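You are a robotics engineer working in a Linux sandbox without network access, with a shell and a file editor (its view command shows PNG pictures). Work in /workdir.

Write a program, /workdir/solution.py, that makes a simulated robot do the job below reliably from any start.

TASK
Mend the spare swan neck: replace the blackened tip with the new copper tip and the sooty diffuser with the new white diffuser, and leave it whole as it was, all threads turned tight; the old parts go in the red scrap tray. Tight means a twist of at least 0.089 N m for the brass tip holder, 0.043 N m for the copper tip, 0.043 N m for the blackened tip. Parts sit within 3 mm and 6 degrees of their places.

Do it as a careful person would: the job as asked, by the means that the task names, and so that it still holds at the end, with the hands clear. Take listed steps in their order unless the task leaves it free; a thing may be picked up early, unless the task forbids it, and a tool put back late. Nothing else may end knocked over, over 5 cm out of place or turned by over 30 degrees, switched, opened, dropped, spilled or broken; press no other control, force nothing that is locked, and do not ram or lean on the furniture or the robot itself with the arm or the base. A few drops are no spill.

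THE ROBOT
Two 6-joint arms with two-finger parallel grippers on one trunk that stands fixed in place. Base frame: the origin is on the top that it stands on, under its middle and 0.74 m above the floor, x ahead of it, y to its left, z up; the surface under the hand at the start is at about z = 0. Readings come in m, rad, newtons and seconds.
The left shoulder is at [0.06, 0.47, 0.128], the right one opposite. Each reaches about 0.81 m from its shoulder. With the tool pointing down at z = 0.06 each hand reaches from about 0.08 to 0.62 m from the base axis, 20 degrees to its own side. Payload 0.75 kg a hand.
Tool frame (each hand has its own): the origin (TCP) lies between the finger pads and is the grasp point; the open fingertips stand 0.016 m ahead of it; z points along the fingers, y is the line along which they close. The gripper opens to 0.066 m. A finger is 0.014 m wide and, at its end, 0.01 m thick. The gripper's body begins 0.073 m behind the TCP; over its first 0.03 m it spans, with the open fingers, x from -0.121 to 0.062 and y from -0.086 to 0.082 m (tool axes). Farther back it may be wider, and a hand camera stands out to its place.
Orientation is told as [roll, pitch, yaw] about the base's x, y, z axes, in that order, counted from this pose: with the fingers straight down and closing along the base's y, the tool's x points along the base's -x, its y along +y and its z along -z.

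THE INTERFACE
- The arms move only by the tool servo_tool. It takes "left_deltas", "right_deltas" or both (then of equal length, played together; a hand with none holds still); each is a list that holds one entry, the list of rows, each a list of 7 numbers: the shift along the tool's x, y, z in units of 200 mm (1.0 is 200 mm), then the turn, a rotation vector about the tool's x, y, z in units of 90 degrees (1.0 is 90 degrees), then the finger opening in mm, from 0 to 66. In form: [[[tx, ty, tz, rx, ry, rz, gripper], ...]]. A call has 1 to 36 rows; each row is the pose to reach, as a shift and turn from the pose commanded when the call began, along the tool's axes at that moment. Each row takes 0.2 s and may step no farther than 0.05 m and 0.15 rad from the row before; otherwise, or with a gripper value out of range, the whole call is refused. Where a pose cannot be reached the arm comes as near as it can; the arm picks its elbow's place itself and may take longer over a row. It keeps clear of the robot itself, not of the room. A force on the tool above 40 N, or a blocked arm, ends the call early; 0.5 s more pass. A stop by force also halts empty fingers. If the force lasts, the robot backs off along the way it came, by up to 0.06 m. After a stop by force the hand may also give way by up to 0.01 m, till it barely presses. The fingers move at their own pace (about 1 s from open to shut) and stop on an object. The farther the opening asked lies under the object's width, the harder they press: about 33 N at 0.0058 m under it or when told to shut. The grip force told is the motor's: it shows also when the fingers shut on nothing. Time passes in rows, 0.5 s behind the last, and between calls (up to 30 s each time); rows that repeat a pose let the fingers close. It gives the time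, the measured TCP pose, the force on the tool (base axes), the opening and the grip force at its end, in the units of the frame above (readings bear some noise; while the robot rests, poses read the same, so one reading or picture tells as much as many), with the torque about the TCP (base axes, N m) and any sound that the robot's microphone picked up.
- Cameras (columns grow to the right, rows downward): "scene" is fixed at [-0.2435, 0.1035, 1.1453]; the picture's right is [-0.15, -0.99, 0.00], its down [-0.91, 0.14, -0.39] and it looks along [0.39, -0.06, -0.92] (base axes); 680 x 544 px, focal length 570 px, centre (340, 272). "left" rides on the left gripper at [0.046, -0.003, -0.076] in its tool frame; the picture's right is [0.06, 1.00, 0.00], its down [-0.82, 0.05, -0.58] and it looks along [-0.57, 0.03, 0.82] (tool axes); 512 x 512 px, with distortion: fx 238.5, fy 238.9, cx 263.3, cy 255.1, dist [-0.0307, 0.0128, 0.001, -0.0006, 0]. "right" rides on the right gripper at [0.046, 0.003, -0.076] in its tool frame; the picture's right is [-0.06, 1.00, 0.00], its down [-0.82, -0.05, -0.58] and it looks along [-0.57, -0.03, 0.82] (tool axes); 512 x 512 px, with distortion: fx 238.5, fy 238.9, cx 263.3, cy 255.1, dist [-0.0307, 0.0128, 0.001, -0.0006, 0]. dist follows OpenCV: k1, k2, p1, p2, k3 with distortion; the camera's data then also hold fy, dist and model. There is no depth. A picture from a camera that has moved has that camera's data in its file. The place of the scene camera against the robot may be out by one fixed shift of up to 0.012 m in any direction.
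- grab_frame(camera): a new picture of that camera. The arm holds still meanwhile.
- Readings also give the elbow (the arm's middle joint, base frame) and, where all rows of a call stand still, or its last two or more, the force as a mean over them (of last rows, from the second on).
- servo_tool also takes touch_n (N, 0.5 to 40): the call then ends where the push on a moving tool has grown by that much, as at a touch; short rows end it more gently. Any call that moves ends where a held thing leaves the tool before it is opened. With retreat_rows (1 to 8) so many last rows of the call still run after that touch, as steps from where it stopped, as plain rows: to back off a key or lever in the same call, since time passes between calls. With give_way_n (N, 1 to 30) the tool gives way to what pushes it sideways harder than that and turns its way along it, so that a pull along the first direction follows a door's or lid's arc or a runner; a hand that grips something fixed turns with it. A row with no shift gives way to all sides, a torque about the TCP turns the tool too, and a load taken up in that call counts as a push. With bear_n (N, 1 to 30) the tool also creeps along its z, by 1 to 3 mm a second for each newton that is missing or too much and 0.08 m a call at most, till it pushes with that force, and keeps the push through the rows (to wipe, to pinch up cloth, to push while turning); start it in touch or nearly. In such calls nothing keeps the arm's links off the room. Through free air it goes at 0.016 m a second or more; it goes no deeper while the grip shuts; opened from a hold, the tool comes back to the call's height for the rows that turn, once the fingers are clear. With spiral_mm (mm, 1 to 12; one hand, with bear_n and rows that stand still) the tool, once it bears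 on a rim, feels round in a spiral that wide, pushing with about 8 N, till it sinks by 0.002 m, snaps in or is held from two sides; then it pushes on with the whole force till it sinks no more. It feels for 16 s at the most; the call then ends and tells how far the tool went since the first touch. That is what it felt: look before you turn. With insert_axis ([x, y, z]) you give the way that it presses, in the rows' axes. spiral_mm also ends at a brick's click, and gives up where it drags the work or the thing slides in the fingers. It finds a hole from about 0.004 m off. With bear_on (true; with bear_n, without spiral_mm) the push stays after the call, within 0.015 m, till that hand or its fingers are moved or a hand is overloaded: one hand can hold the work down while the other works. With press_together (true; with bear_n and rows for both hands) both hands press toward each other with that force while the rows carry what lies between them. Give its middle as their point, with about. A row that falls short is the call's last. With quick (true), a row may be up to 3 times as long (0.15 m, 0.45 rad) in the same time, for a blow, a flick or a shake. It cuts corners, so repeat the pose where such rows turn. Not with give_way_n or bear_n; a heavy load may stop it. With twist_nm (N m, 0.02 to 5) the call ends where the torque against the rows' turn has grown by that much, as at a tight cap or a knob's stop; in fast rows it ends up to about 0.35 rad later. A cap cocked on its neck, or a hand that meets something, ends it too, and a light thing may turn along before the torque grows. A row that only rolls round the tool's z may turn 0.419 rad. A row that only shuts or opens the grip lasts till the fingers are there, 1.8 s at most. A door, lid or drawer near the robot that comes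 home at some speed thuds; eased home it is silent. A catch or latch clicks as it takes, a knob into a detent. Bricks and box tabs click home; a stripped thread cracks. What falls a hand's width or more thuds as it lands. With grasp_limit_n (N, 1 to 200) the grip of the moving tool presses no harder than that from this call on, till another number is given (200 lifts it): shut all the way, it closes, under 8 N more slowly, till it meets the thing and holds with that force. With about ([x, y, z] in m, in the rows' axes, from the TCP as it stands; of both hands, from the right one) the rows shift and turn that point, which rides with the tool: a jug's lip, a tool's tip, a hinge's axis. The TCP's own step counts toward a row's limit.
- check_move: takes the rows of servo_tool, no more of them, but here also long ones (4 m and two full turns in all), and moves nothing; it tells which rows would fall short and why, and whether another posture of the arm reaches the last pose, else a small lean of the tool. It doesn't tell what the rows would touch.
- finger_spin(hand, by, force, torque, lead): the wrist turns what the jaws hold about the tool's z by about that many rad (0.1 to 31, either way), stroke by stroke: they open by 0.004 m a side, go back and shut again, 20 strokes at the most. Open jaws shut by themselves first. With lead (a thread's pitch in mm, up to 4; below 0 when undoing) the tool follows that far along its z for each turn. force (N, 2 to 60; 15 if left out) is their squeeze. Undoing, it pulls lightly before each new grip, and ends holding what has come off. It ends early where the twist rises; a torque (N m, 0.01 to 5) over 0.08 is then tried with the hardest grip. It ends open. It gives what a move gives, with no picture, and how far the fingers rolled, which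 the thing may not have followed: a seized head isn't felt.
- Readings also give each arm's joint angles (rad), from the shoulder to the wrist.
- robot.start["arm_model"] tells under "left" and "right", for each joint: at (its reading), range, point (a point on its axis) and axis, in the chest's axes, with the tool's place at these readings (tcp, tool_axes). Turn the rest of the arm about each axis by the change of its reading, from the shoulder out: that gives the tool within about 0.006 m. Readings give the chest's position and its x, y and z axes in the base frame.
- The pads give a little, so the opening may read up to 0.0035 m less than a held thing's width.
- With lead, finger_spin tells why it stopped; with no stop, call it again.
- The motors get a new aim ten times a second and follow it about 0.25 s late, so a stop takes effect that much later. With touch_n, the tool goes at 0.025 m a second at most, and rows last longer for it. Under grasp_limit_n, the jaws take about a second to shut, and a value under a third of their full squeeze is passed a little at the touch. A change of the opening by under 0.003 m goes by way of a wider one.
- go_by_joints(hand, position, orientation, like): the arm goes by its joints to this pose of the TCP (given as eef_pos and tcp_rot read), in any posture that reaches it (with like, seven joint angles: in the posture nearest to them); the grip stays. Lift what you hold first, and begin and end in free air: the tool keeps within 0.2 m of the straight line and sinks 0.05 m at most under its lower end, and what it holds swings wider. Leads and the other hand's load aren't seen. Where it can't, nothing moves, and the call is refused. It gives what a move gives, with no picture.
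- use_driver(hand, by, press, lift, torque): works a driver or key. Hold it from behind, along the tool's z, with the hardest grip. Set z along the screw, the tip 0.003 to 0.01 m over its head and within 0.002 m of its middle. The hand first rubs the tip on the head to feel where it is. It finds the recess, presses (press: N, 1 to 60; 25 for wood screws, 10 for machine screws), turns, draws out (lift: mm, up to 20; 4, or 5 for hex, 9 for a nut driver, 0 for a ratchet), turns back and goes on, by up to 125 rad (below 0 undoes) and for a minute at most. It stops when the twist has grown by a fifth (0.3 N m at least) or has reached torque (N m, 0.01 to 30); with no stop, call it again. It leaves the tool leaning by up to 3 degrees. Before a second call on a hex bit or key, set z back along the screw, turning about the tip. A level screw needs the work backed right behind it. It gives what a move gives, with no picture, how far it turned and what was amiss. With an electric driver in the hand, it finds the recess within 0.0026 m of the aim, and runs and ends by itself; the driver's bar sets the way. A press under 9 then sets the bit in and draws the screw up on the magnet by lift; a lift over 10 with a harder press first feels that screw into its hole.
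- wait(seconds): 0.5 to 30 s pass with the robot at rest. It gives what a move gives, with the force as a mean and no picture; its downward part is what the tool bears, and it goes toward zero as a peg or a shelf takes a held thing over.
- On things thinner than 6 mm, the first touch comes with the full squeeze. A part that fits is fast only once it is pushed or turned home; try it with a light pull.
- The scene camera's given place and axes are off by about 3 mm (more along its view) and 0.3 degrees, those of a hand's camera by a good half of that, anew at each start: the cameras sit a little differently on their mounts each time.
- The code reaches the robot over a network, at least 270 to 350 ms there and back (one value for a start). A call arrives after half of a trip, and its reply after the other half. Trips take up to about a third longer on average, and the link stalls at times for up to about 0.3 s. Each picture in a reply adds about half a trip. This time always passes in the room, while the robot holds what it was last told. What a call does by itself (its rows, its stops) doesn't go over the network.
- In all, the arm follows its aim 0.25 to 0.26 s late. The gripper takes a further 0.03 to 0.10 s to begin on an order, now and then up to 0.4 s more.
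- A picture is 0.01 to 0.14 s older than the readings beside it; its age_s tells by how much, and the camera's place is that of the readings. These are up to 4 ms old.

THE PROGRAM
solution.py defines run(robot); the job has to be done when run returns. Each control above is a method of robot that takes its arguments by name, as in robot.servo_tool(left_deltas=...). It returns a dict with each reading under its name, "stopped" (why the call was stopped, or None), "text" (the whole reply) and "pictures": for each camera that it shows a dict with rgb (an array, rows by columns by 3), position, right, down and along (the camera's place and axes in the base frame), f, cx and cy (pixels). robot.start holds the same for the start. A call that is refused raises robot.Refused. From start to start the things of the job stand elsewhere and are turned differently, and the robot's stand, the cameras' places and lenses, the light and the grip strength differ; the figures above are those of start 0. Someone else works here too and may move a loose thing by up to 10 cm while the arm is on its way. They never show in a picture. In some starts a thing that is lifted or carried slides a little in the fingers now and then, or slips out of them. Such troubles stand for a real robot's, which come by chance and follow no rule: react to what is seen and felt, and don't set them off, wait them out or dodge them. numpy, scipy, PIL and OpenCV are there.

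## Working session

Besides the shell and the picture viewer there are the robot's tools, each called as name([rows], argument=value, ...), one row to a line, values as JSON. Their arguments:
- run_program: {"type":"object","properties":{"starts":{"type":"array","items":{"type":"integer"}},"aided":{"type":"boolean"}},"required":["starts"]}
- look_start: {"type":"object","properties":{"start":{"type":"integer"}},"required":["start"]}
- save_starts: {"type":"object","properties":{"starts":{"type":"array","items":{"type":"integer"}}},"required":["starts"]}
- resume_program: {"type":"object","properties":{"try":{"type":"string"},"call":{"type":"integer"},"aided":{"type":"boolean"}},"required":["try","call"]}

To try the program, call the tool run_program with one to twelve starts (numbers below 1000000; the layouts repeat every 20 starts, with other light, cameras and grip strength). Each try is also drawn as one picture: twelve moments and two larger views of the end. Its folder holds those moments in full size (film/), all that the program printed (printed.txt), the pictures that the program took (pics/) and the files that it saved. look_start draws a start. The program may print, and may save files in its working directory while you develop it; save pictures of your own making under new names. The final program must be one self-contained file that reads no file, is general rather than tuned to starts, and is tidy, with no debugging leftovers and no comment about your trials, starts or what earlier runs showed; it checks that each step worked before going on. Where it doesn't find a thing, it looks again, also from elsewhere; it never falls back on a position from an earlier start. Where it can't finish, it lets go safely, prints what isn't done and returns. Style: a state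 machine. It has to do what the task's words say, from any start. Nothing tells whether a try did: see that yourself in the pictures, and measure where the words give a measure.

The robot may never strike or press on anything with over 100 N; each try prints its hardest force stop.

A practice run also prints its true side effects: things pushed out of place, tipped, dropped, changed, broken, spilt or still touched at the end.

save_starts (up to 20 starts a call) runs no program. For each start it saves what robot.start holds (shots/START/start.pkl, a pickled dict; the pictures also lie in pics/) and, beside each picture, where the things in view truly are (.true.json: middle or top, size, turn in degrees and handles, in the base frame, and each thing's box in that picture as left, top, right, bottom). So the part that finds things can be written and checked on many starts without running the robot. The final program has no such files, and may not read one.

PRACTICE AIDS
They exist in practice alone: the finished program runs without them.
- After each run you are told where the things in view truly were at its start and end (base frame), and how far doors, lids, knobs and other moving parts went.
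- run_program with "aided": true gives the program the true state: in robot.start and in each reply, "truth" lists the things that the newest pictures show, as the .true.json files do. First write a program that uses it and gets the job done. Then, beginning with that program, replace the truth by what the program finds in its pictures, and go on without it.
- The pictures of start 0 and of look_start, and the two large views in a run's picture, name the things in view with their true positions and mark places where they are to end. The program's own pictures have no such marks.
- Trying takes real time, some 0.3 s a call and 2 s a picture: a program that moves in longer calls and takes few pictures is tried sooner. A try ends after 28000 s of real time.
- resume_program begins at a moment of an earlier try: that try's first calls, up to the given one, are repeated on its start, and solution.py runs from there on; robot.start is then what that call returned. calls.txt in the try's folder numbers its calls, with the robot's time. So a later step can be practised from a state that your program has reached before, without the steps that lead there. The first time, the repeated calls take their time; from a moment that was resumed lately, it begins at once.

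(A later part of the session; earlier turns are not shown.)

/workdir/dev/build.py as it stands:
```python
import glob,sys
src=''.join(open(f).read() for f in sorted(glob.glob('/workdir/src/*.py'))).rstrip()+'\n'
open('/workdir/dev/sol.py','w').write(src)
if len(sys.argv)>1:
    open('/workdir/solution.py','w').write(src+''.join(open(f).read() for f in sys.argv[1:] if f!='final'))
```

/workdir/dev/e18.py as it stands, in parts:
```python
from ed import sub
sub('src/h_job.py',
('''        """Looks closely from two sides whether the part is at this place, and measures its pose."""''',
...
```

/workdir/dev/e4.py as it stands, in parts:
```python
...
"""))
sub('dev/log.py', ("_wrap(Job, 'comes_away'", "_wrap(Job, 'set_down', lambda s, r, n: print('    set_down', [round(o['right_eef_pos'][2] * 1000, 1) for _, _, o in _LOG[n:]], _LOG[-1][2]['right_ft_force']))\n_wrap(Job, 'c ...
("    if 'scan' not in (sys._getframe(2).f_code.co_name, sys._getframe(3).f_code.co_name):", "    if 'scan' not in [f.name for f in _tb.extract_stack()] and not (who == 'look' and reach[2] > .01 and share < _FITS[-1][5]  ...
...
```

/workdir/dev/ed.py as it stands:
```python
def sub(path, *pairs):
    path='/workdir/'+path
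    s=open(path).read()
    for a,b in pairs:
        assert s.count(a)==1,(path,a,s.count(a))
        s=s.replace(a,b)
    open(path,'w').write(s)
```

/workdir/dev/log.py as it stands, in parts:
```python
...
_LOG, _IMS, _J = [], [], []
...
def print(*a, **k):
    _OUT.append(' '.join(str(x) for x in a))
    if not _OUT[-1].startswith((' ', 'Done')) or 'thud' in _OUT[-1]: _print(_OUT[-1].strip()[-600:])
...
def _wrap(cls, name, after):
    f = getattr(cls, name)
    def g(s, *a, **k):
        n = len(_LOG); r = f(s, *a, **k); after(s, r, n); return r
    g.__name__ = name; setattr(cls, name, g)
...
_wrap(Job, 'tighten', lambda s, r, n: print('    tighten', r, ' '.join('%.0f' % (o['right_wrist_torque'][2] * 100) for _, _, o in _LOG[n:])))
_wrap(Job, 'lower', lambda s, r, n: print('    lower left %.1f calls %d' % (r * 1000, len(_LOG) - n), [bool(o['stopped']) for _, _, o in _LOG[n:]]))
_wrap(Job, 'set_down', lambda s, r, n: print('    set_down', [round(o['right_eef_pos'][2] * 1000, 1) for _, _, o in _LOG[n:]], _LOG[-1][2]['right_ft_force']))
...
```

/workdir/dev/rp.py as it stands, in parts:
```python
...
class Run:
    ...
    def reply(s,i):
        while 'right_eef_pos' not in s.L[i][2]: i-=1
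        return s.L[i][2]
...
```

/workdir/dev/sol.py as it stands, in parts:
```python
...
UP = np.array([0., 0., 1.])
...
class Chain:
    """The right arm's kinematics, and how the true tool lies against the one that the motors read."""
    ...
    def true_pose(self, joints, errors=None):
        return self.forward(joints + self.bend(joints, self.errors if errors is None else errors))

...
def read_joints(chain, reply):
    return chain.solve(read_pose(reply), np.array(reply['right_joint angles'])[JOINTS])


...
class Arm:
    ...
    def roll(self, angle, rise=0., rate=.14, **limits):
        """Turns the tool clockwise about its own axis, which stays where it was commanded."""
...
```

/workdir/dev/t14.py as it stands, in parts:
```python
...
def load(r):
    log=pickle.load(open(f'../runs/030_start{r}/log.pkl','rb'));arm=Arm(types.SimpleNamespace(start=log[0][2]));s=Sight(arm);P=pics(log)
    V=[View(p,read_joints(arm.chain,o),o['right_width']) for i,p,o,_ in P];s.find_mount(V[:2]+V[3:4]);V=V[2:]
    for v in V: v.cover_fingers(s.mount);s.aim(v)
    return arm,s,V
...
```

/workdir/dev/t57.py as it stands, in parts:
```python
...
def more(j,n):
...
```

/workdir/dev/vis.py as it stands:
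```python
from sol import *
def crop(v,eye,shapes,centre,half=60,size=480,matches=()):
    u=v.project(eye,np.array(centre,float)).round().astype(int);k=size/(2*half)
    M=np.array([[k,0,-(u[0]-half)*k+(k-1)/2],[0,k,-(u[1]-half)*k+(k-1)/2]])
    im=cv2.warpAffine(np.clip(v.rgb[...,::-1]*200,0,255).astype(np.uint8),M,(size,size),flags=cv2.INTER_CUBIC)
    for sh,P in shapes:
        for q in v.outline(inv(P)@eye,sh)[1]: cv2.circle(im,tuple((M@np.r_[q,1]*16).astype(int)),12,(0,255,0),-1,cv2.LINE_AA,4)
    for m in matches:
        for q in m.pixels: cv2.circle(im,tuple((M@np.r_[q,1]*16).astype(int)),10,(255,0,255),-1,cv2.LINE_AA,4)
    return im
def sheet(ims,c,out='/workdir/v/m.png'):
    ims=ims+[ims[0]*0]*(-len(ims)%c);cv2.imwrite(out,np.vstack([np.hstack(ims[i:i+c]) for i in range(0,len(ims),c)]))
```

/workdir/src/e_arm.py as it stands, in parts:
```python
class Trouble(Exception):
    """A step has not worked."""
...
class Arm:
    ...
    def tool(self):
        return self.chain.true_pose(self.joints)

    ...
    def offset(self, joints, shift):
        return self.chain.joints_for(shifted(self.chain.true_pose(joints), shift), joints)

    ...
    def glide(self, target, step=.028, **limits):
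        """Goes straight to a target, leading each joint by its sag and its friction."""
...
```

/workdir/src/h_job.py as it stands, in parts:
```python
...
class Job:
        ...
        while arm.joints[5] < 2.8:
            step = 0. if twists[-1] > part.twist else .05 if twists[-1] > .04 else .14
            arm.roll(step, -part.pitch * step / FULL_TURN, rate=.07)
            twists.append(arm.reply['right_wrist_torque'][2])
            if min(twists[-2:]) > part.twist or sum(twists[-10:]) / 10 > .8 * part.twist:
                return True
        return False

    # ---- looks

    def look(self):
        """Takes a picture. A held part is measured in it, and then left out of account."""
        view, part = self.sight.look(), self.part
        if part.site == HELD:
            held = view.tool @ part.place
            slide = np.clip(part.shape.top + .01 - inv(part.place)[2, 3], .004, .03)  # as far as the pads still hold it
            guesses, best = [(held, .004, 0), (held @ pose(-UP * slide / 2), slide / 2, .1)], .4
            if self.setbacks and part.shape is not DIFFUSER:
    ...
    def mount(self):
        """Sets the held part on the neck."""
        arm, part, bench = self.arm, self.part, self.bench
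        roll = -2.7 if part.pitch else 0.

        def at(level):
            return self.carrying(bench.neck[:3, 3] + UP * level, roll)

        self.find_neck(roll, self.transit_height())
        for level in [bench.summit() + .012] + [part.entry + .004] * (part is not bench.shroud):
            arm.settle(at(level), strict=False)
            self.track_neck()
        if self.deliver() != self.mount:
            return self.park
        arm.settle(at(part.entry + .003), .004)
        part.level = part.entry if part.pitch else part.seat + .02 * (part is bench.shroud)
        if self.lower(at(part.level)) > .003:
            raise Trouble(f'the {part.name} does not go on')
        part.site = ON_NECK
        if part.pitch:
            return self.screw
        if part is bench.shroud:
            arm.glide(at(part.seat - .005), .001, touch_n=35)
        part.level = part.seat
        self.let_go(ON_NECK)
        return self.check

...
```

```bash
cd /workdir; cp solution.py dev/solution_058.txt; ls runs/058_start1277 runs/058_start1277/film; tail -25 runs/058_start1277/calls.txt | cut -c1-220
```

```text
runs/058_start1277:
calls.txt
film
film.png
pics
printed.txt
solution.py

runs/058_start1277/film:
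00_0s.png
01_51s.png
02_106s.png
03_152s.png
04_214s.png
05_314s.png
06_395s.png
07_549s.png
08_758s.png
09_934s.png
10_1101s.png
11_1238s.png
545 1180.0 s servo_tool
546 1180.3 s grab_frame
547 1182.5 s servo_tool
548 1184.2 s servo_tool
549 1186.0 s servo_tool
550 1187.6 s servo_tool
551 1189.3 s servo_tool
552 1189.7 s grab_frame
553 1194.5 s servo_tool
554 1196.1 s servo_tool
555 1197.8 s servo_tool
556 1199.5 s servo_tool
557 1201.4 s servo_tool
558 1203.0 s servo_tool
559 1208.2 s servo_tool
560 1213.2 s servo_tool
561 1214.3 s go_by_joints
562 1216.2 s servo_tool
563 1218.3 s servo_tool
564 1222.2 s servo_tool
565 1222.6 s grab_frame
566 1228.7 s servo_tool
567 1229.1 s grab_frame
568 1232.3 s servo_tool
569 1237.7 s servo_tool
```

View /workdir/runs/058_start1361/film.png

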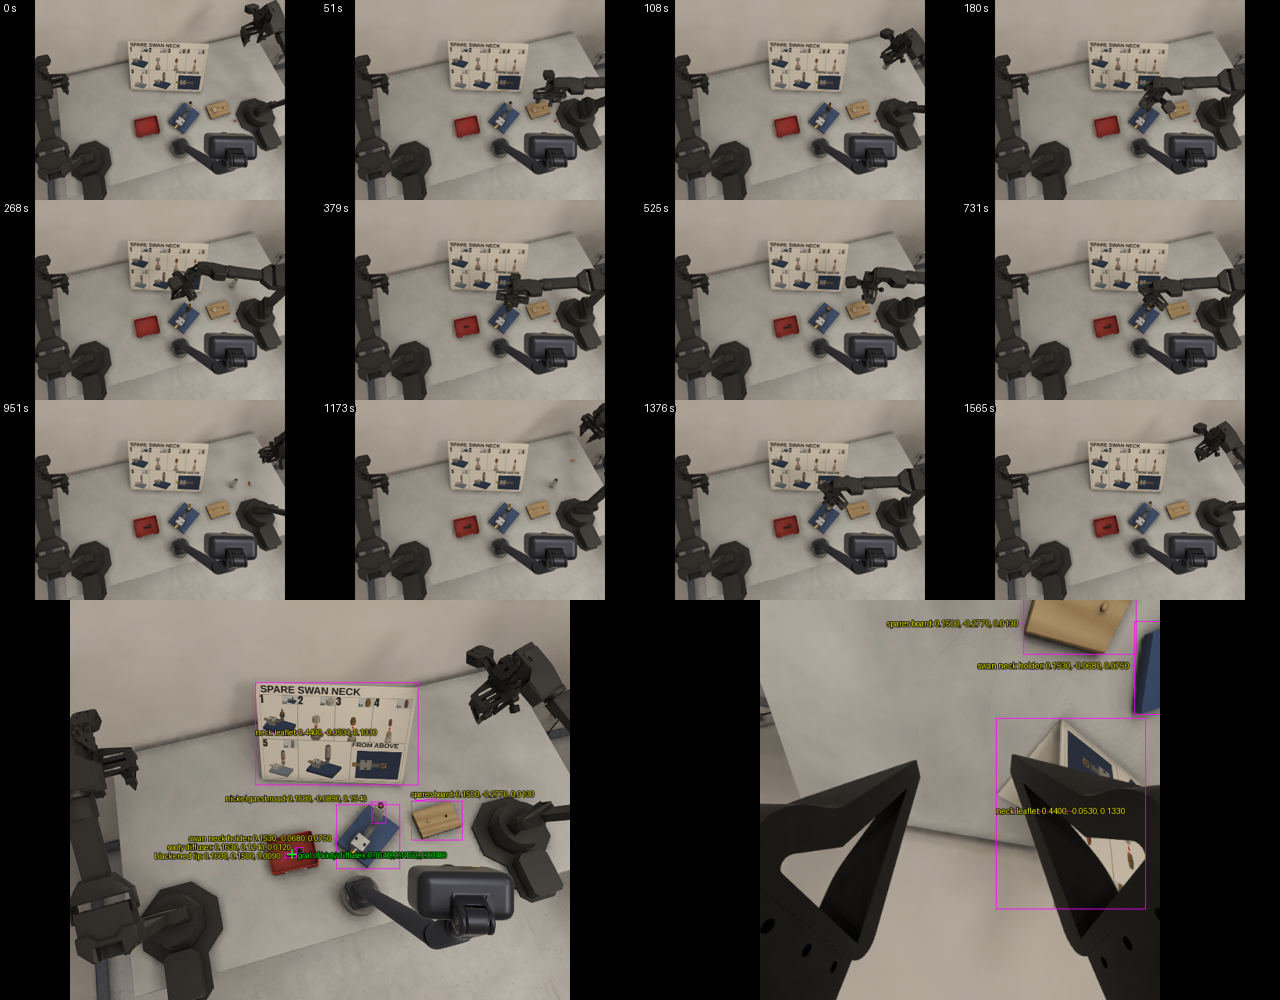

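```bash
cd /workdir; for d in runs/050_* runs/051_*; do echo $d $(grep -A0 "shows_on_neck\|<listcomp>" $d/detail.txt | tail -1 | cut -c1-130); done; tail -22 runs/051_start668/detail.txt | cut -c1-200; cat dev/rp.py
```

```text
runs/050_start269 shows_on_neck [529] at [168.3 -88.5 106.2] moved [ 1.2 0.2 -20.1] tilt [-1.4 0.7] share 0.72
runs/050_start290 shows_on_neck [673] at [203. -58.2 109.3] moved [ 0.4 0.4 -16.8] tilt [-1.4 -0.5] share 0.77
runs/050_start311 shows_on_neck [536] at [258.6 -66.4 105. ] moved [ -0.6 2. -20.8] tilt [-2.8 -2.2] share 0.43
runs/050_start332 shows_on_neck [532] at [220.4 -80. 110.1] moved [ 0.7 -0.5 -16.3] tilt [-0.4 0.1] share 0.91
runs/050_start353 shows_on_neck [551] at [224.5 -69. 105.3] moved [ -0.3 -1.1 -19.1] tilt [ 0.6 -0.9] share 0.67
runs/050_start374 shows_on_neck [558] at [ 168.4 -103.6 111.8] moved [ -1.4 0.8 -14.5] tilt [-1.3 -3.3] share 0.34
runs/050_start395 shows_on_neck [574] at [205.8 -72.4 129. ] moved [-1.1 1. 3.5] tilt [ 0.6 -3.3] share 0.40
runs/050_start416 shows_on_neck [550] at [188.3 -88.7 110.6] moved [ 1.2 -0.2 -16.2] tilt [-0.7 0.3] share 0.91
runs/050_start437 shows_on_neck [546] at [233.3 -73.3 109.8] moved [ 0.4 -0.3 -16. ] tilt [ 0.3 -0.7] share 0.68
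runs/050_start458 shows_on_neck [655] at [216.8 -49.6 107.3] moved [ -0.5 1.7 -18.3] tilt [-1.2 -2.9] share 0.34
runs/050_start479 shows_on_neck [578] at [188.6 -94.5 110.3] moved [ 0.4 -0.5 -16.1] tilt [-0.4 0. ] share 0.87
runs/050_start500 shows_on_neck [559] at [192.7 -76.9 109.3] moved [ -0.3 -0.2 -16.3] tilt [-0.4 -0.6] share 0.76
runs/051_start521 shows_on_neck [703] at [171.3 -88.5 110.5] moved [ -0.7 1.2 -15.6] tilt [-0.5 -3.1] share 0.37
runs/051_start542 shows_on_neck [544] at [174.4 -76.5 108.9] moved [ 0.2 0. -16.8] tilt [-1. 0.3] share 0.85
runs/051_start563 shows_on_neck [581] at [153. -79.5 106.3] moved [ 0.2 -0.2 -19.6] tilt [-1.7 0.5] share 0.69
runs/051_start584 shows_on_neck [537] at [227.8 -61.7 110.5] moved [ -0.1 1.3 -14.1] tilt [-1.5 -2.4] share 0.32
runs/051_start605 shows_on_neck [524] at [230.1 -84.7 105.8] moved [ -0.7 1.7 -19.5] tilt [-2.5 -2.3] share 0.38
runs/051_start626 shows_on_neck [547] at [201.7 -48.4 110.2] moved [ -1. 0.6 -16.4] tilt [ 0. -2.] share 0.54
runs/051_start647 shows_on_neck [533] at [196. -89.2 111.6] moved [ -0.9 2. -15.8] tilt [-2.3 -2.8] share 0.30
runs/051_start668 shows_on_neck [498] at [188.6 -52.5 111.6] moved [ -0.2 -0.2 -14.5] tilt [-1.2 -2.8] share 0.42
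runs/051_start689 shows_on_neck [520] at [169.9 -87.3 111.2] moved [ -0.4 1.2 -14.9] tilt [-2.6 -0.1] share 0.45
runs/051_start710 shows_on_neck [585] at [202.8 -56.9 113. ] moved [ -1.1 1.3 -14.3] tilt [-2.1 -2.8] share 0.36
runs/051_start731 shows_on_neck [534] at [258. -66.7 104.4] moved [ -1. 1.5 -20.7] tilt [-2.4 -2.2] share 0.45
runs/051_start752 shows_on_neck [523] at [220.7 -80.4 110.4] moved [ 0.7 -0.4 -16.3] tilt [-0.6 0.1] share 0.91
    grip_loose [474] at [ 269.3 -419.7   -0.7] moved [ 0.4 -0.3  0. ] tilt [-0.  0.] share 0.71
  [476] t=1040 -> lift  tool [ 269.2 -419.8   52.3] w 0.0264 
    look [479] at [ 268.3 -420.9   25.8] moved [ 0.1 -0.   0.9] tilt [ 0.2 -0. ] share 0.84
  [479] t=1044 -> deliver  tool [ 268.2 -420.9   77.9] w 0.0264 
    look [482] at [187.8 -54.  213. ] moved [-0. -0. -0.] tilt [0.  0.3] share 0.92
    look [487] at [188.  -54.1 201.6] moved [ 0. -0. -0.] tilt [-0.   0.1] share 0.92
    track_neck [487] at [187.9 -53.5  -1.9] moved [-0.5  0.2 -0. ] tilt [-0.  0.] share 0.81
    lower left -5.5 calls 1 [False]
      [491] heard: snap
  [493] t=1080 -> check  tool [188.2 -53.7 163.1] w 0.0464 
    shows_on_neck [498] at [188.  -54.2 108.1] moved [ -0.6   0.1 -18. ] tilt [0.  2.2] share 0.43
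    shows_on_neck [498] at [188.1 -53.3 107.4] moved [ -0.4   0.6 -18.7] tilt [ 0.3 -0.5] share 0.73
    shows_on_neck [498] at [187.6 -53.1 106.1] moved [  0.1   0.3 -20. ] tilt [ 1.  -0.7] share 0.70
    shows_on_neck [498] at [188.6 -53.8 106. ] moved [ -0.8  -0.1 -20.1] tilt [-1.3  0.9] share 0.68
    shows_on_neck [498] at [188.2 -53.2 109.5] moved [ -0.4  -0.1 -16.6] tilt [-0.3 -0.5] share 0.90
    shows_on_neck [498] at [188.2 -53.1 109.5] moved [  0.3  -0.2 -16.6] tilt [-0.3 -0.5] share 0.88
    shows_on_neck [498] at [189.4 -53.6 112.8] moved [ -0.3   0.1 -13.3] tilt [-2.2 -0.2] share 0.60
    shows_on_neck [498] at [188.3 -53.2 109.5] moved [ -0.4  -0.9 -16.6] tilt [-0.4 -0.5] share 0.89
    shows_on_neck [498] at [188.6 -52.5 111.6] moved [ -0.2  -0.2 -14.5] tilt [-1.2 -2.8] share 0.42
  [498] t=1092 -> next_step  tool [188.1 -54.4 252.3] w 0.0464 
Done: push the shroud on
cpu 64 calls 501 pics 89
from vis import *
import pickle,os,time,sys
np.set_printoptions(precision=2,suppress=True,linewidth=220)
LAY=pickle.load(open('/workdir/dev/layouts.pkl','rb'))
class Rep:
    Refused=KeyError
    def __init__(s,L): s.L=L;s.i=0;s.start=L[0][2]
    def __getattr__(s,n):
        def f(**kw):
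            s.i+=1;assert s.L[s.i][0]==n,(s.i,n,s.L[s.i][0]);return s.L[s.i][2]
        return f
class Run:
    def __init__(s,name):
        d=f'/workdir/runs/{name}/';s.L=pickle.load(open(d+'log.pkl','rb'));s.job=j=Job(Rep(s.L));s.F=pickle.load(open(d+'fits.pkl','rb'))
        if not os.path.exists(d+'cal.pkl'):
            j.survey();pickle.dump((j.arm.chain.errors,j.sight.mount,j.bench.neck,j.bench.board,j.bench.tray),open(d+'cal.pkl','wb'))
        j.arm.chain.errors,j.sight.mount,j.bench.neck,j.bench.board,j.bench.tray,*rest=pickle.load(open(d+'cal.pkl','rb'));j.bench.leaflet=rest[0] if rest else pose([.35,-.07,0],turn([0,.56,0]))
        s.pics=[i for i,(n,_,_) in enumerate(s.L) if n=='grab_frame']
    def reply(s,i):
        while 'right_eef_pos' not in s.L[i][2]: i-=1
        return s.L[i][2]
    def view(s,i):
        j=s.job;j.arm.reply=s.reply(i);j.robot.i=i-1;v=j.sight.look();v.n=i;return v
    def truth(s,i):
        T={}
        for n,kw,o in s.L[:i+1]:
            for t in o.get('truth',[]): T[t['name']]=t
        return T
    def show(s,ids,c=3,size=512):
        ims=[]
        for i in ids:
            im=cv2.resize(s.L[i][2]['pictures']['right']['rgb'][...,::-1].copy(),(size,size));cv2.putText(im,str(i),(5,20),0,.7,(0,255,255),2);ims.append(im)
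        sheet(ims,c)
```

```bash
cd /workdir/dev; cat > t70.py <<'E'
import pickle,glob,sys,numpy as np
from sol import *
for d in sorted(sum((glob.glob('/workdir/runs/%s_*'%k) for k in sys.argv[1:]),[])):
    try: L=pickle.load(open(d+'/log.pkl','rb'))
    except Exception: continue
    errors,mount,neck,*_=pickle.load(open(d+'/cal.pkl','rb'));ch=Chain(L[0][2]);ch.errors=errors
    ks=[i for i,(n,kw,o) in enumerate(L) if kw.get('touch_n')==35]
    for k in ks:
        z=[(ch.true_pose(read_joints(ch,L[i][2]))[2,3]-neck[2,3])*1000 for i in range(k-1,k+3)]
        f=[np.round(L[i][2]['right_ft_force'][2]) for i in range(k-2,k+3)]
        print(d[-12:],k,np.round(z,1),np.array(f),['snap' in L[i][2]['text'] for i in (k-1,k,k+1)],L[k][2]['stopped'])
E
python3 t70.py 050 051 056 057; python3 - <<'E'
import pickle
L=pickle.load(open('/workdir/runs/051_start668/log.pkl','rb'))
print(L[491][2]['text']); print(L[491][2].keys())
E
```

```text
050_start269 522 [180.2 165.2 165.3 165.4] [-1. -0. 14. -0. -1.] [False, True, False] None
050_start290 666 [179.2 164.3 164.3 164.5] [-1. -1. 16. -8. -2.] [False, True, False] None
050_start311 529 [177.6 163.7 163.9 163.9] [-1.  0. 17. -0.  0.] [False, True, False] None
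050_start332 525 [177.5 164.8 164.8 164.8] [-0.  2. 17. -2. -1.] [False, True, False] None
050_start353 544 [179.7 165.5 165.5 165.6] [-1.  2. 18. -1. -2.] [False, True, False] None
050_start374 551 [178.8 164.2 164.2 164.3] [-2.  2. 10. -6. -2.] [False, True, False] None
050_start395 567 [178.1 164.5 164.5 164.6] [-2.  0. 16. -2. -1.] [False, True, False] None
050_start416 543 [178.5 164.4 164.5 164.5] [-2.  2. 18. -1. -0.] [False, True, False] None
050_start437 539 [177.9 165.5 165.5 165.4] [-1.  1. 16.  1.  1.] [False, True, False] None
050_start458 648 [181.2 165.4 165.4 165.5] [-1.  0. 15. -2. -1.] [False, True, False] None
050_start479 571 [177.9 164.2 164.2 164.3] [-2.  0. 17. -0.  0.] [False, True, False] None
050_start500 552 [177.8 165.  164.7 164.7] [-2.  2. 10.  0.  0.] [False, True, False] None
051_start521 696 [178.1 164.2 164.3 164.3] [-0.  0. 16. -1.  0.] [False, True, False] None
051_start542 537 [179.5 164.7 164.7 164.8] [-2.  0. 16. -1.  1.] [False, True, False] None
051_start563 574 [177.  163.9 164.  164. ] [-2.  1. 17. -1.  0.] [False, True, False] None
051_start584 530 [182.6 165.1 165.  165.1] [-0.  0. 17. -4.  1.] [False, True, False] None
051_start605 517 [179.3 164.8 165.  165. ] [ 1.  0. 18.  1. -0.] [False, True, False] None
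051_start626 540 [178.5 164.9 164.9 164.9] [-2.  0. 17. -9.  1.] [False, True, False] None
051_start647 526 [177.5 164.5 164.4 164.6] [-0.  1. 14. -4. -0.] [False, True, False] None
051_start668 491 [178.6 164.9 164.9 165. ] [-2.  1. 15. -8. -0.] [False, True, False] None
051_start689 513 [178.7 164.8 164.9 164.9] [-2.  3. 16. -2.  1.] [False, True, False] None
051_start710 578 [178.5 164.8 164.6 164.7] [-1.  0. 10. -2.  0.] [False, True, False] None
051_start731 527 [180.2 164.4 164.6 164.8] [ 0.  1. 15. -2. -1.] [False, True, False] None
051_start752 516 [178.5 165.6 165.3 165.5] [-2.  1. 10. -5. -2.] [False, True, False] None
056_start773 585 [183.2 165.5 165.5 165.6] [-3.  2. 18. -3. -0.] [False, True, False] None
056_start794 553 [178.2 164.9 165.  165.1] [-2.  1. 18.  3. -1.] [False, True, False] None
056_start815 802 [178.5 164.7 164.8 164.8] [-1.  2. 16.  2.  0.] [False, True, False] None
056_start857 757 [181.  167.3 167.  167. ] [-2.  0. 10. -5. -0.] [False, True, False] None
056_start878 751 [183.9 168.  168.  168. ] [-2. -0. 15. -0.  0.] [False, True, False] None
056_start899 569 [181.7 174.8 174.6 174.6] [-1. 15. 24. -2.  0.] [True, False, False] None
056_start920 507 [178.4 165.3 165.2 165.3] [-1.  1. 18. -6. -1.] [False, True, False] None
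57_start1004 540 [178.6 166.2 165.8 165.9] [-2.  4. 11. -4. -0.] [False, False, True] None
57_start1025 562 [178.7 165.  165.2 165.3] [-2.  2. 18. -2.  0.] [False, True, False] None
57_start1046 568 [186.5 171.7 171.3 171.3] [-2.  1. 10. -4. -0.] [False, True, False] None
57_start1067 592 [177.4 165.  164.9 165.1] [-1.  1. 17. -2. -1.] [False, True, False] None
57_start1088 948 [177.6 165.  165.  165.1] [-2.  1. 16. -3. -1.] [False, True, False] None
057_start941 634 [178.7 164.9 164.9 164.9] [-2.  2. 16. -5. -1.] [False, True, False] None
057_start962 862 [177.7 164.3 163.9 163.7] [-2.  1. 10. -8.  1.] [False, True, False] None
057_start983 740 [177.5 164.9 165.  165. ] [-2.  0. 17. -1.  0.] [False, True, False] None
clock: 1077.4
left_eef_pos: [0.3011, 0.4699, 0.3458]
left_tcp_rot: [-0.002, 0.01, -0.004]
left_ft_force: [-0.7, 1.1, -0.1]
left_wrist_torque: [0.03, 0.04, 0.03]
left_width: 0.0658
left_grip_force: 0.1
left_joint angles: [-0.002, -0.309, 0.0, 1.491, 0.002, 1.97, -0.003]
left_elbow: [0.0254, 0.4695, 0.4325]
right_eef_pos: [0.2018, -0.0571, 0.1593]
right_tcp_rot: [-0.07, -0.004, 1.267]
right_ft_force: [-0.3, -1.4, 15.2]
right_wrist_torque: [-0.29, 0.13, -0.01]
right_width: 0.0264
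right_grip_force: 32.6
right_joint angles: [1.272, 0.276, 0.0, 1.436, -0.07, 1.428, 0.014]
right_elbow: [0.1, -0.3362, 0.4001]
right joints allow a turn about the tool's z of: [2.967, -2.967]
chest position: [-0.0, -0.0, 0.1282]
chest axes: [[1.0, 0.0, 0.0001], [0.0, 1.0, 0.0], [-0.0001, 0.0, 1.0]]
heard: snap
dict_keys(['stopped', 'text', 'clock', 'left_eef_pos', 'left_tcp_rot', 'left_ft_force', 'left_wrist_torque', 'left_width', 'left_grip_force', 'left_joint angles', 'left_elbow', 'right_eef_pos', 'right_tcp_rot', 'right_ft_force', 'right_wrist_torque', 'right_width', 'right_grip_force', 'right_joint angles', 'right_elbow', "right joints allow a turn about the tool's z of", 'chest position', 'chest axes', 'heard', 'pictures'])
```

```bash
cd /workdir; cat > solution.py <<'E'
import numpy as np
def show(r):
    print(r['right_eef_pos'], r['right_ft_force'], r['right_width'], 'heard', r.get('heard'), r['stopped'])
def truth(robot):
    r = robot.grab_frame(camera='scene')
    print([(t['name'], t.get('centre'), t.get('tilt')) for t in r['truth'] if 'shroud' in t['name']])
def run(robot):
    show(robot.start); truth(robot)
    show(robot.wait(seconds=1)); truth(robot)
    for k in range(4):
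        show(robot.servo_tool(right_deltas=[[[0, 0, .0015 / .2, 0, 0, 0, 0]] * 3])); truth(robot)
E
```

```text
(no output)
```

resume_program(try="058_start1277", call=560, aided=true)

```text
start 1277: the program ran to its end; ended at 1212 s after 11 calls; force stops 0; side effects: tn nozzle is still touched; picture: runs/059_start1277/film.png
truly, at the start (base frame, m): swan neck holder middle [0.203, -0.057, 0.075], turned -40.0 degrees; white diffuser middle [0.104, -0.238, 0.028], turned -89.0 degrees; copper tip middle [0.207, -0.204, 0.015], turned 79.0 degrees; nickel gas shroud middle [0.223, -0.074, 0.154], turned -40.0 degrees; blackened tip middle [0.223, -0.074, 0.179], turned -40.0 degrees; red scrap tray top [0.168, 0.143, 0.004], turned -87.0 degrees; spares board middle [0.105, -0.266, 0.013], turned -89.0 degrees; neck leaflet middle [0.449, -0.04, 0.133], turned -81.0 degrees
truly, at the end (base frame, m): swan neck holder middle [0.203, -0.057, 0.075], turned -41.0 degrees; copper tip middle [0.223, -0.074, 0.179], turned -99.0 degrees; nickel gas shroud middle [0.223, -0.074, 0.154], turned -39.0 degrees; blackened tip middle [0.168, 0.156, 0.009], turned -12.0 degrees; sooty diffuser middle [0.17, 0.124, 0.012], turned -26.0 degrees; red scrap tray top [0.168, 0.146, 0.004], turned -87.0 degrees; neck leaflet middle [0.449, -0.04, 0.133], turned -81.0 degrees; spares board middle [0.105, -0.266, 0.013], turned -89.0 degrees; red scrap tray middle [0.168, 0.146, 0.014], turned -87.0 degrees
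[0.2272, -0.0823, 0.1666] [-0.4, 0.6, 10.8] 0.0264 heard None None
[('nickel gas shroud', [0.223, -0.074, 0.157], 0)]
[0.2272, -0.0823, 0.1662] [0.2, 0.6, 10.4] 0.0264 heard None None
[('nickel gas shroud', [0.223, -0.074, 0.156], 0)]
[0.2271, -0.0821, 0.1647] [0.1, -0.5, 10.1] 0.0264 heard snap None
[('nickel gas shroud', [0.223, -0.074, 0.155], 0)]
[0.227, -0.0824, 0.1641] [-0.3, 0.3, 9.9] 0.0264 heard None None
[('nickel gas shroud', [0.223, -0.074, 0.154], 0)]
[0.227, -0.0824, 0.1638] [-0.1, 1.7, 15.6] 0.0264 heard None None
[('nickel gas shroud', [0.223, -0.074, 0.154], 0)]
[0.227, -0.0824, 0.1638] [-0.6, -2.7, 17.0] 0.0264 heard None None
[('nickel gas shroud', [0.223, -0.074, 0.154], 0)]
```

```bash
cd /workdir; cp dev/solution_058.txt solution.py; cd dev; python3 - <<'E'
from ed import sub
sub('src/h_job.py',
("""    # ---- looks
""", """    def snap_home(self, seated):
        \"\"\"Pushes the gripped shroud on, farther each time, till it has snapped and sinks no more.\"\"\"
        arm = self.arm
        snapped = 'snap' in arm.reply['text']
        for depth in np.arange(.003, .02, .0015):
            before = arm.tool[2, 3]
            moved = arm.glide(arm.offset(seated, -UP * depth), .001, touch_n=30)
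            snapped = snapped or 'snap' in arm.reply['text']
            if snapped and before - arm.tool[2, 3] < .0005:
                return
            if not moved:
                break
        raise Trouble('the shroud does not snap home')

    # ---- looks
"""),
("""            arm.glide(at(part.seat - .005), .001, touch_n=35)
""", """            self.snap_home(at(part.seat))
"""))
E
grep -n "def glide" -A10 ../src/e_arm.py; cat ed.py
```

```text
109:    def glide(self, target, step=.028, **limits):
110-        """Goes straight to a target, leading each joint by its sag and its friction."""
111-        previous, sense, path = self.joints, np.zeros(6), []
112-        for joints in self.line(previous, target, step):
113-            sense, previous = np.clip(sense + np.clip((joints - previous) / .002, -1, 1), -1, 1), joints
114-            sag, friction = self.chain.lag(joints)
115-            path.append(joints - sag + sense * friction)
116-        return self.play(path if limits else path + [path[-1]] * 2 + [target - sag], **limits)
117-
118-    def settle(self, target, step=.01, strict=True):
119-        """Repeats a glide till the tool rests within a fraction of a millimetre of the target, aiming beyond it
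def sub(path, *pairs):
    path='/workdir/'+path
    s=open(path).read()
    for a,b in pairs:
        assert s.count(a)==1,(path,a,s.count(a))
        s=s.replace(a,b)
    open(path,'w').write(s)
```

```bash
cd /workdir/dev; python3 - <<'E'
from ed import sub
s=open('/workdir/src/h_job.py').read()
a=s.index("    def snap_home"); b=s.index("    # ---- looks")
s=s[:a]+'''    def snap_home(self, seated):
        """Pushes the gripped shroud on, by small steps in the end, till it has snapped and sinks no more."""
        arm = self.arm
        reports = arm.reply['text']
        arm.glide(arm.offset(seated, -UP * .003), .001, touch_n=30)
        for _ in range(12):
            reports, before = reports + arm.reply['text'], arm.tool[2, 3]
            arm.roll(0, -.0015)
            if 'snap' in reports and before - arm.tool[2, 3] < .0005:
                return
            if arm.reply['right_ft_force'][2] > 28:
                break
        raise Trouble('the shroud does not snap home')

'''+s[b:]
s=s.replace("if 'snap' in reports and before","if 'snap' in reports + arm.reply['text'] and before")
open('/workdir/src/h_job.py','w').write(s)
sub('dev/log.py',("_wrap(Job, 'lower',","""_wrap(Job, 'snap_home', lambda s, r, n: print('    snap_home', [(round(o['right_eef_pos'][2] * 1000, 1), round(o['right_ft_force'][2]), o.get('heard')) for _, _, o in _LOG[n - 1:]]))
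_wrap(Job, 'lower',"""))
E
cd ..; python3 dev/build.py dev/log.py
```

```text
(no output)
```

run_program(starts=[1277,1298,1361,1193], aided=true)

```text
start 1277: the program ran to its end; ended at 1264 s after 578 calls; force stops 0; side effects: none; picture: runs/060_start1277/film.png
truly, at the start (base frame, m): swan neck holder middle [0.203, -0.057, 0.075], turned -40.0 degrees; white diffuser middle [0.104, -0.238, 0.028], turned -89.0 degrees; copper tip middle [0.207, -0.204, 0.015], turned 79.0 degrees; nickel gas shroud middle [0.223, -0.074, 0.154], turned -40.0 degrees; blackened tip middle [0.223, -0.074, 0.179], turned -40.0 degrees; red scrap tray top [0.168, 0.143, 0.004], turned -87.0 degrees; spares board middle [0.105, -0.266, 0.013], turned -89.0 degrees; neck leaflet middle [0.449, -0.04, 0.133], turned -81.0 degrees
truly, at the end (base frame, m): swan neck holder middle [0.203, -0.057, 0.075], turned -40.0 degrees; nickel gas shroud middle [0.223, -0.074, 0.154], turned -39.0 degrees; blackened tip middle [0.167, 0.155, 0.009], turned -12.0 degrees; sooty diffuser middle [0.169, 0.127, 0.012], turned -27.0 degrees; red scrap tray top [0.168, 0.147, 0.004], turned -87.0 degrees; spares board middle [0.105, -0.266, 0.013], turned -89.0 degrees; neck leaflet middle [0.449, -0.04, 0.133], turned -81.0 degrees
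check: the white diffuser is not home
cpu 67 calls 579 pics 99

start 1298: the program ran to its end; ended at 1130 s after 535 calls; force stops 0; side effects: none; picture: runs/060_start1298/film.png
truly, at the start (base frame, m): swan neck holder middle [0.205, -0.035, 0.075], turned -63.0 degrees; white diffuser middle [0.158, -0.252, 0.028], turned -61.0 degrees; copper tip middle [0.061, -0.223, 0.015], turned -167.0 degrees; nickel gas shroud middle [0.217, -0.058, 0.154], turned -63.0 degrees; red scrap tray top [0.165, 0.154, 0.004], turned -91.0 degrees; spares board middle [0.171, -0.276, 0.013], turned -61.0 degrees; neck leaflet middle [0.462, -0.069, 0.133], turned -90.0 degrees
truly, at the end (base frame, m): swan neck holder middle [0.206, -0.035, 0.075], turned -63.0 degrees; nickel gas shroud middle [0.218, -0.059, 0.154], turned -65.0 degrees; blackened tip middle [0.163, 0.166, 0.009], turned -13.0 degrees; sooty diffuser middle [0.166, 0.136, 0.012], turned -53.0 degrees; red scrap tray top [0.166, 0.158, 0.004], turned -91.0 degrees; spares board middle [0.171, -0.276, 0.013], turned -61.0 degrees; neck leaflet middle [0.462, -0.069, 0.133], turned -90.0 degrees
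cpu 62 calls 536 pics 89

start 1361: the program ran to its end; ended at 1689 s after 800 calls; force stops 2, the hardest at 48 N; side effects: none; picture: runs/060_start1361/film.png
truly, at the start (base frame, m): swan neck holder middle [0.153, -0.068, 0.075], turned -55.0 degrees; white diffuser middle [0.149, -0.249, 0.028], turned -88.0 degrees; copper tip middle [0.062, -0.344, 0.015], turned -33.0 degrees; nickel gas shroud middle [0.168, -0.09, 0.154], turned -55.0 degrees; red scrap tray top [0.163, 0.141, 0.004], turned -93.0 degrees; spares board middle [0.15, -0.277, 0.013], turned -88.0 degrees
truly, at the end (base frame, m): swan neck holder middle [0.153, -0.069, 0.075], turned -56.0 degrees; nickel gas shroud middle [0.168, -0.091, 0.154], turned 120.0 degrees; blackened tip middle [0.167, 0.154, 0.009], turned -11.0 degrees; sooty diffuser middle [0.165, 0.126, 0.012], turned -50.0 degrees; red scrap tray top [0.163, 0.142, 0.004], turned -93.0 degrees; spares board middle [0.15, -0.277, 0.013], turned -88.0 degrees; neck leaflet middle [0.44, -0.053, 0.133], turned -108.0 degrees
park: the arm was held up (stopped in row 4 (right hand): the force on the tool passed its limit at 48 N (the readings are from after the stop); the commanded pose is now the measured one)
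park: the hand does not come to its place
park: the shroud does not stand where it was put
[528] heard: thud
park: the part has slipped out of the fingers
grip_loose: the fingers have not closed on the copper tip
cpu 140 calls 801 pics 126

start 1193: the program ran to its end; ended at 1188 s after 545 calls; force stops 0; side effects: none; picture: runs/060_start1193/film.png
truly, at the start (base frame, m): swan neck holder middle [0.216, -0.061, 0.075], turned -39.0 degrees; white diffuser middle [0.106, -0.212, 0.028], turned -88.0 degrees; copper tip middle [0.203, -0.233, 0.015], turned -65.0 degrees; nickel gas shroud middle [0.237, -0.077, 0.154], turned -39.0 degrees; blackened tip middle [0.237, -0.077, 0.179], turned -39.0 degrees; red scrap tray top [0.109, 0.137, 0.004], turned -80.0 degrees; neck leaflet middle [0.483, -0.058, 0.133], turned -87.0 degrees; spares board middle [0.107, -0.24, 0.013], turned -88.0 degrees
truly, at the end (base frame, m): swan neck holder middle [0.216, -0.061, 0.075], turned -39.0 degrees; nickel gas shroud middle [0.237, -0.079, 0.154], turned -39.0 degrees; blackened tip middle [0.102, 0.146, 0.009], turned -4.0 degrees; sooty diffuser middle [0.113, 0.124, 0.012], turned -17.0 degrees; red scrap tray top [0.109, 0.139, 0.004], turned -80.0 degrees; spares board middle [0.107, -0.24, 0.013], turned -88.0 degrees; neck leaflet middle [0.483, -0.058, 0.133], turned -87.0 degrees
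cpu 63 calls 546 pics 89
```

```bash
cd /workdir; grep -h snap_home runs/060_*/detail.txt | cut -c1-260; echo; grep -n "not home" -B22 -A12 runs/060_start1277/detail.txt | cut -c1-200
```

```text
    snap_home [(173.6, 1, None), (161.1, 11, None), (160.0, 12, 'snap'), (160.0, 18, None)]
    snap_home [(180.7, 0, None), (166.5, 17, 'snap'), (166.5, 19, None)]
    snap_home [(171.6, 1, None), (160.2, 10, None), (159.4, 9, 'snap'), (158.7, 17, None), (158.6, 19, None)]
    snap_home [(179.4, 2, None), (166.9, 10, None), (165.7, 11, 'snap'), (165.7, 17, None)]

64-    look [211] at [207.4   8.9 233.8] moved [ 0.4 -0.  -0.6] tilt [  6.2 -31.8] share 0.82
65-    tray area 177 [179.7 146.3   0. ]
66-    look [214] at [180.8 129.6 128.2] moved [ 0.1 -0.  -0.3] tilt [ -5.5 -26.8] share 0.80
67-    lower left -2.2 calls 1 [False]
68-    tray area 647 [179.9 147.3   0. ]
69-  [222] t=524 -> next_step  tool [211.   -3.5 249.7] w 0.0381 swan [203 -56  75]/-40/0 white[ 104 -238   28]/-89/0 coppe[ 207 -204   15]/79/0 nicke[ 260 -420   42]/-93/0 black[167 155   9]/-12/90 r
70-Done: scrap the sooty diffuser
71-    refine [229] at [ 113.4 -237.3   16.6] moved [-0.  -0.  -0.9] axis [ -0.  -0. 100.] share 0.88
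72-  [229] t=541 -> grip_loose  tool [ 113.9 -237.5  140. ] w 0.0500 white[ 104 -238   28]/-89/0
73-    grip 1 [1.35, -0.16, 2.45, 0.01, 0.89, -0.02] z [-0.0, -0.0, -1.0] room 2.9
74-    grip_loose [235] at [ 113.7 -236.4   16.6] moved [0.3 1.  0. ] tilt [-0. -0.] share 0.86
75-  [239] t=563 -> lift  tool [ 113.6 -237.    37.6] w 0.0178 white[ 105 -238   28]/-89/0
76-    look [242] at [ 114.4 -235.3   42.5] moved [ 0.2 -0.  -0.1] tilt [0.1 0.2] share 0.70
77-  [242] t=568 -> deliver  tool [ 114.2 -236.1   63.5] w 0.0178 
78-    look [245] at [233.9 -72.9 215.5] moved [ 0.1 -0.  -0.1] tilt [0. 0.] share 0.75
79-    look [248] at [233.2 -74.4 158.6] moved [-0.1 -0.   0.2] tilt [-0.1  0.2] share 0.83
80-    track_neck [248] at [232.8 -73.9  -1.8] moved [ 0.1 -0.1 -0. ] tilt [ 0. -0.] share 0.87
81-    look [250] at [232.9 -74.2 153. ] moved [-0.  -0.   0.1] tilt [-0.1 -0.1] share 0.83
82-    track_neck [250] at [233.  -74.   -1.8] moved [ 0.2  0.1 -0. ] tilt [ 0. -0.] share 0.85
83-    lower left -1.2 calls 1 [False]
84-  [254] t=594 -> check  tool [233.4 -74.1 146.1] w 0.0381 
85-    shows_on_neck [262] at [233.4 -74.  125. ] moved [  0.9  -1.4 -12.1] tilt [ 0. -0.] share 0.51
86:check: the white diffuser is not home
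87-  [265] t=618 -> find  tool [233.7 -74.4 210.8] w 0.0502 white[224 -74 136]/-99/0
88-    shows_on_neck [274] at [233.5 -74.3 125.9] moved [  0.7  -0.1 -11.3] tilt [ 0. -0.] share 0.74
89-  [274] t=640 -> grip_mounted  tool [233.2 -74.9 190. ] w 0.0502 
90-    track_neck [280] at [233.  -73.7  -1.8] moved [ 0.2  0.1 -0. ] tilt [ 0. -0.] share 0.66
91-  [285] t=660 -> lift  tool [232.5 -73.7 146.7] w 0.0181 white[223 -74 136]/-99/0
92-    look [288] at [233.1 -72.4 159.3] moved [ 0.4 -0.  -1.1] tilt [-0.1  0. ] share 0.75
93-  [288] t=665 -> deliver  tool [232.9 -72.8 180.8] w 0.0181 
94-    look [290] at [232.7 -72.6 215.6] moved [ 0.2 -0.  -0.4] tilt [-0.2 -0.1] share 0.72
95-    look [293] at [233.2 -73.8 158.3] moved [-0. -0.  0.] tilt [-0.1 -0.1] share 0.75
96-    track_neck [293] at [233.3 -73.8  -1.8] moved [0.4 0.3 0. ] tilt [ 0. -0.] share 0.86
97-    look [298] at [233.1 -74.  151.7] moved [-0. -0.  0.] tilt [-0.1  0. ] share 0.75
98-    track_neck [298] at [233.2 -74.   -1.8] moved [ 0.1 -0.3  0. ] tilt [ 0. -0.] share 0.89
```

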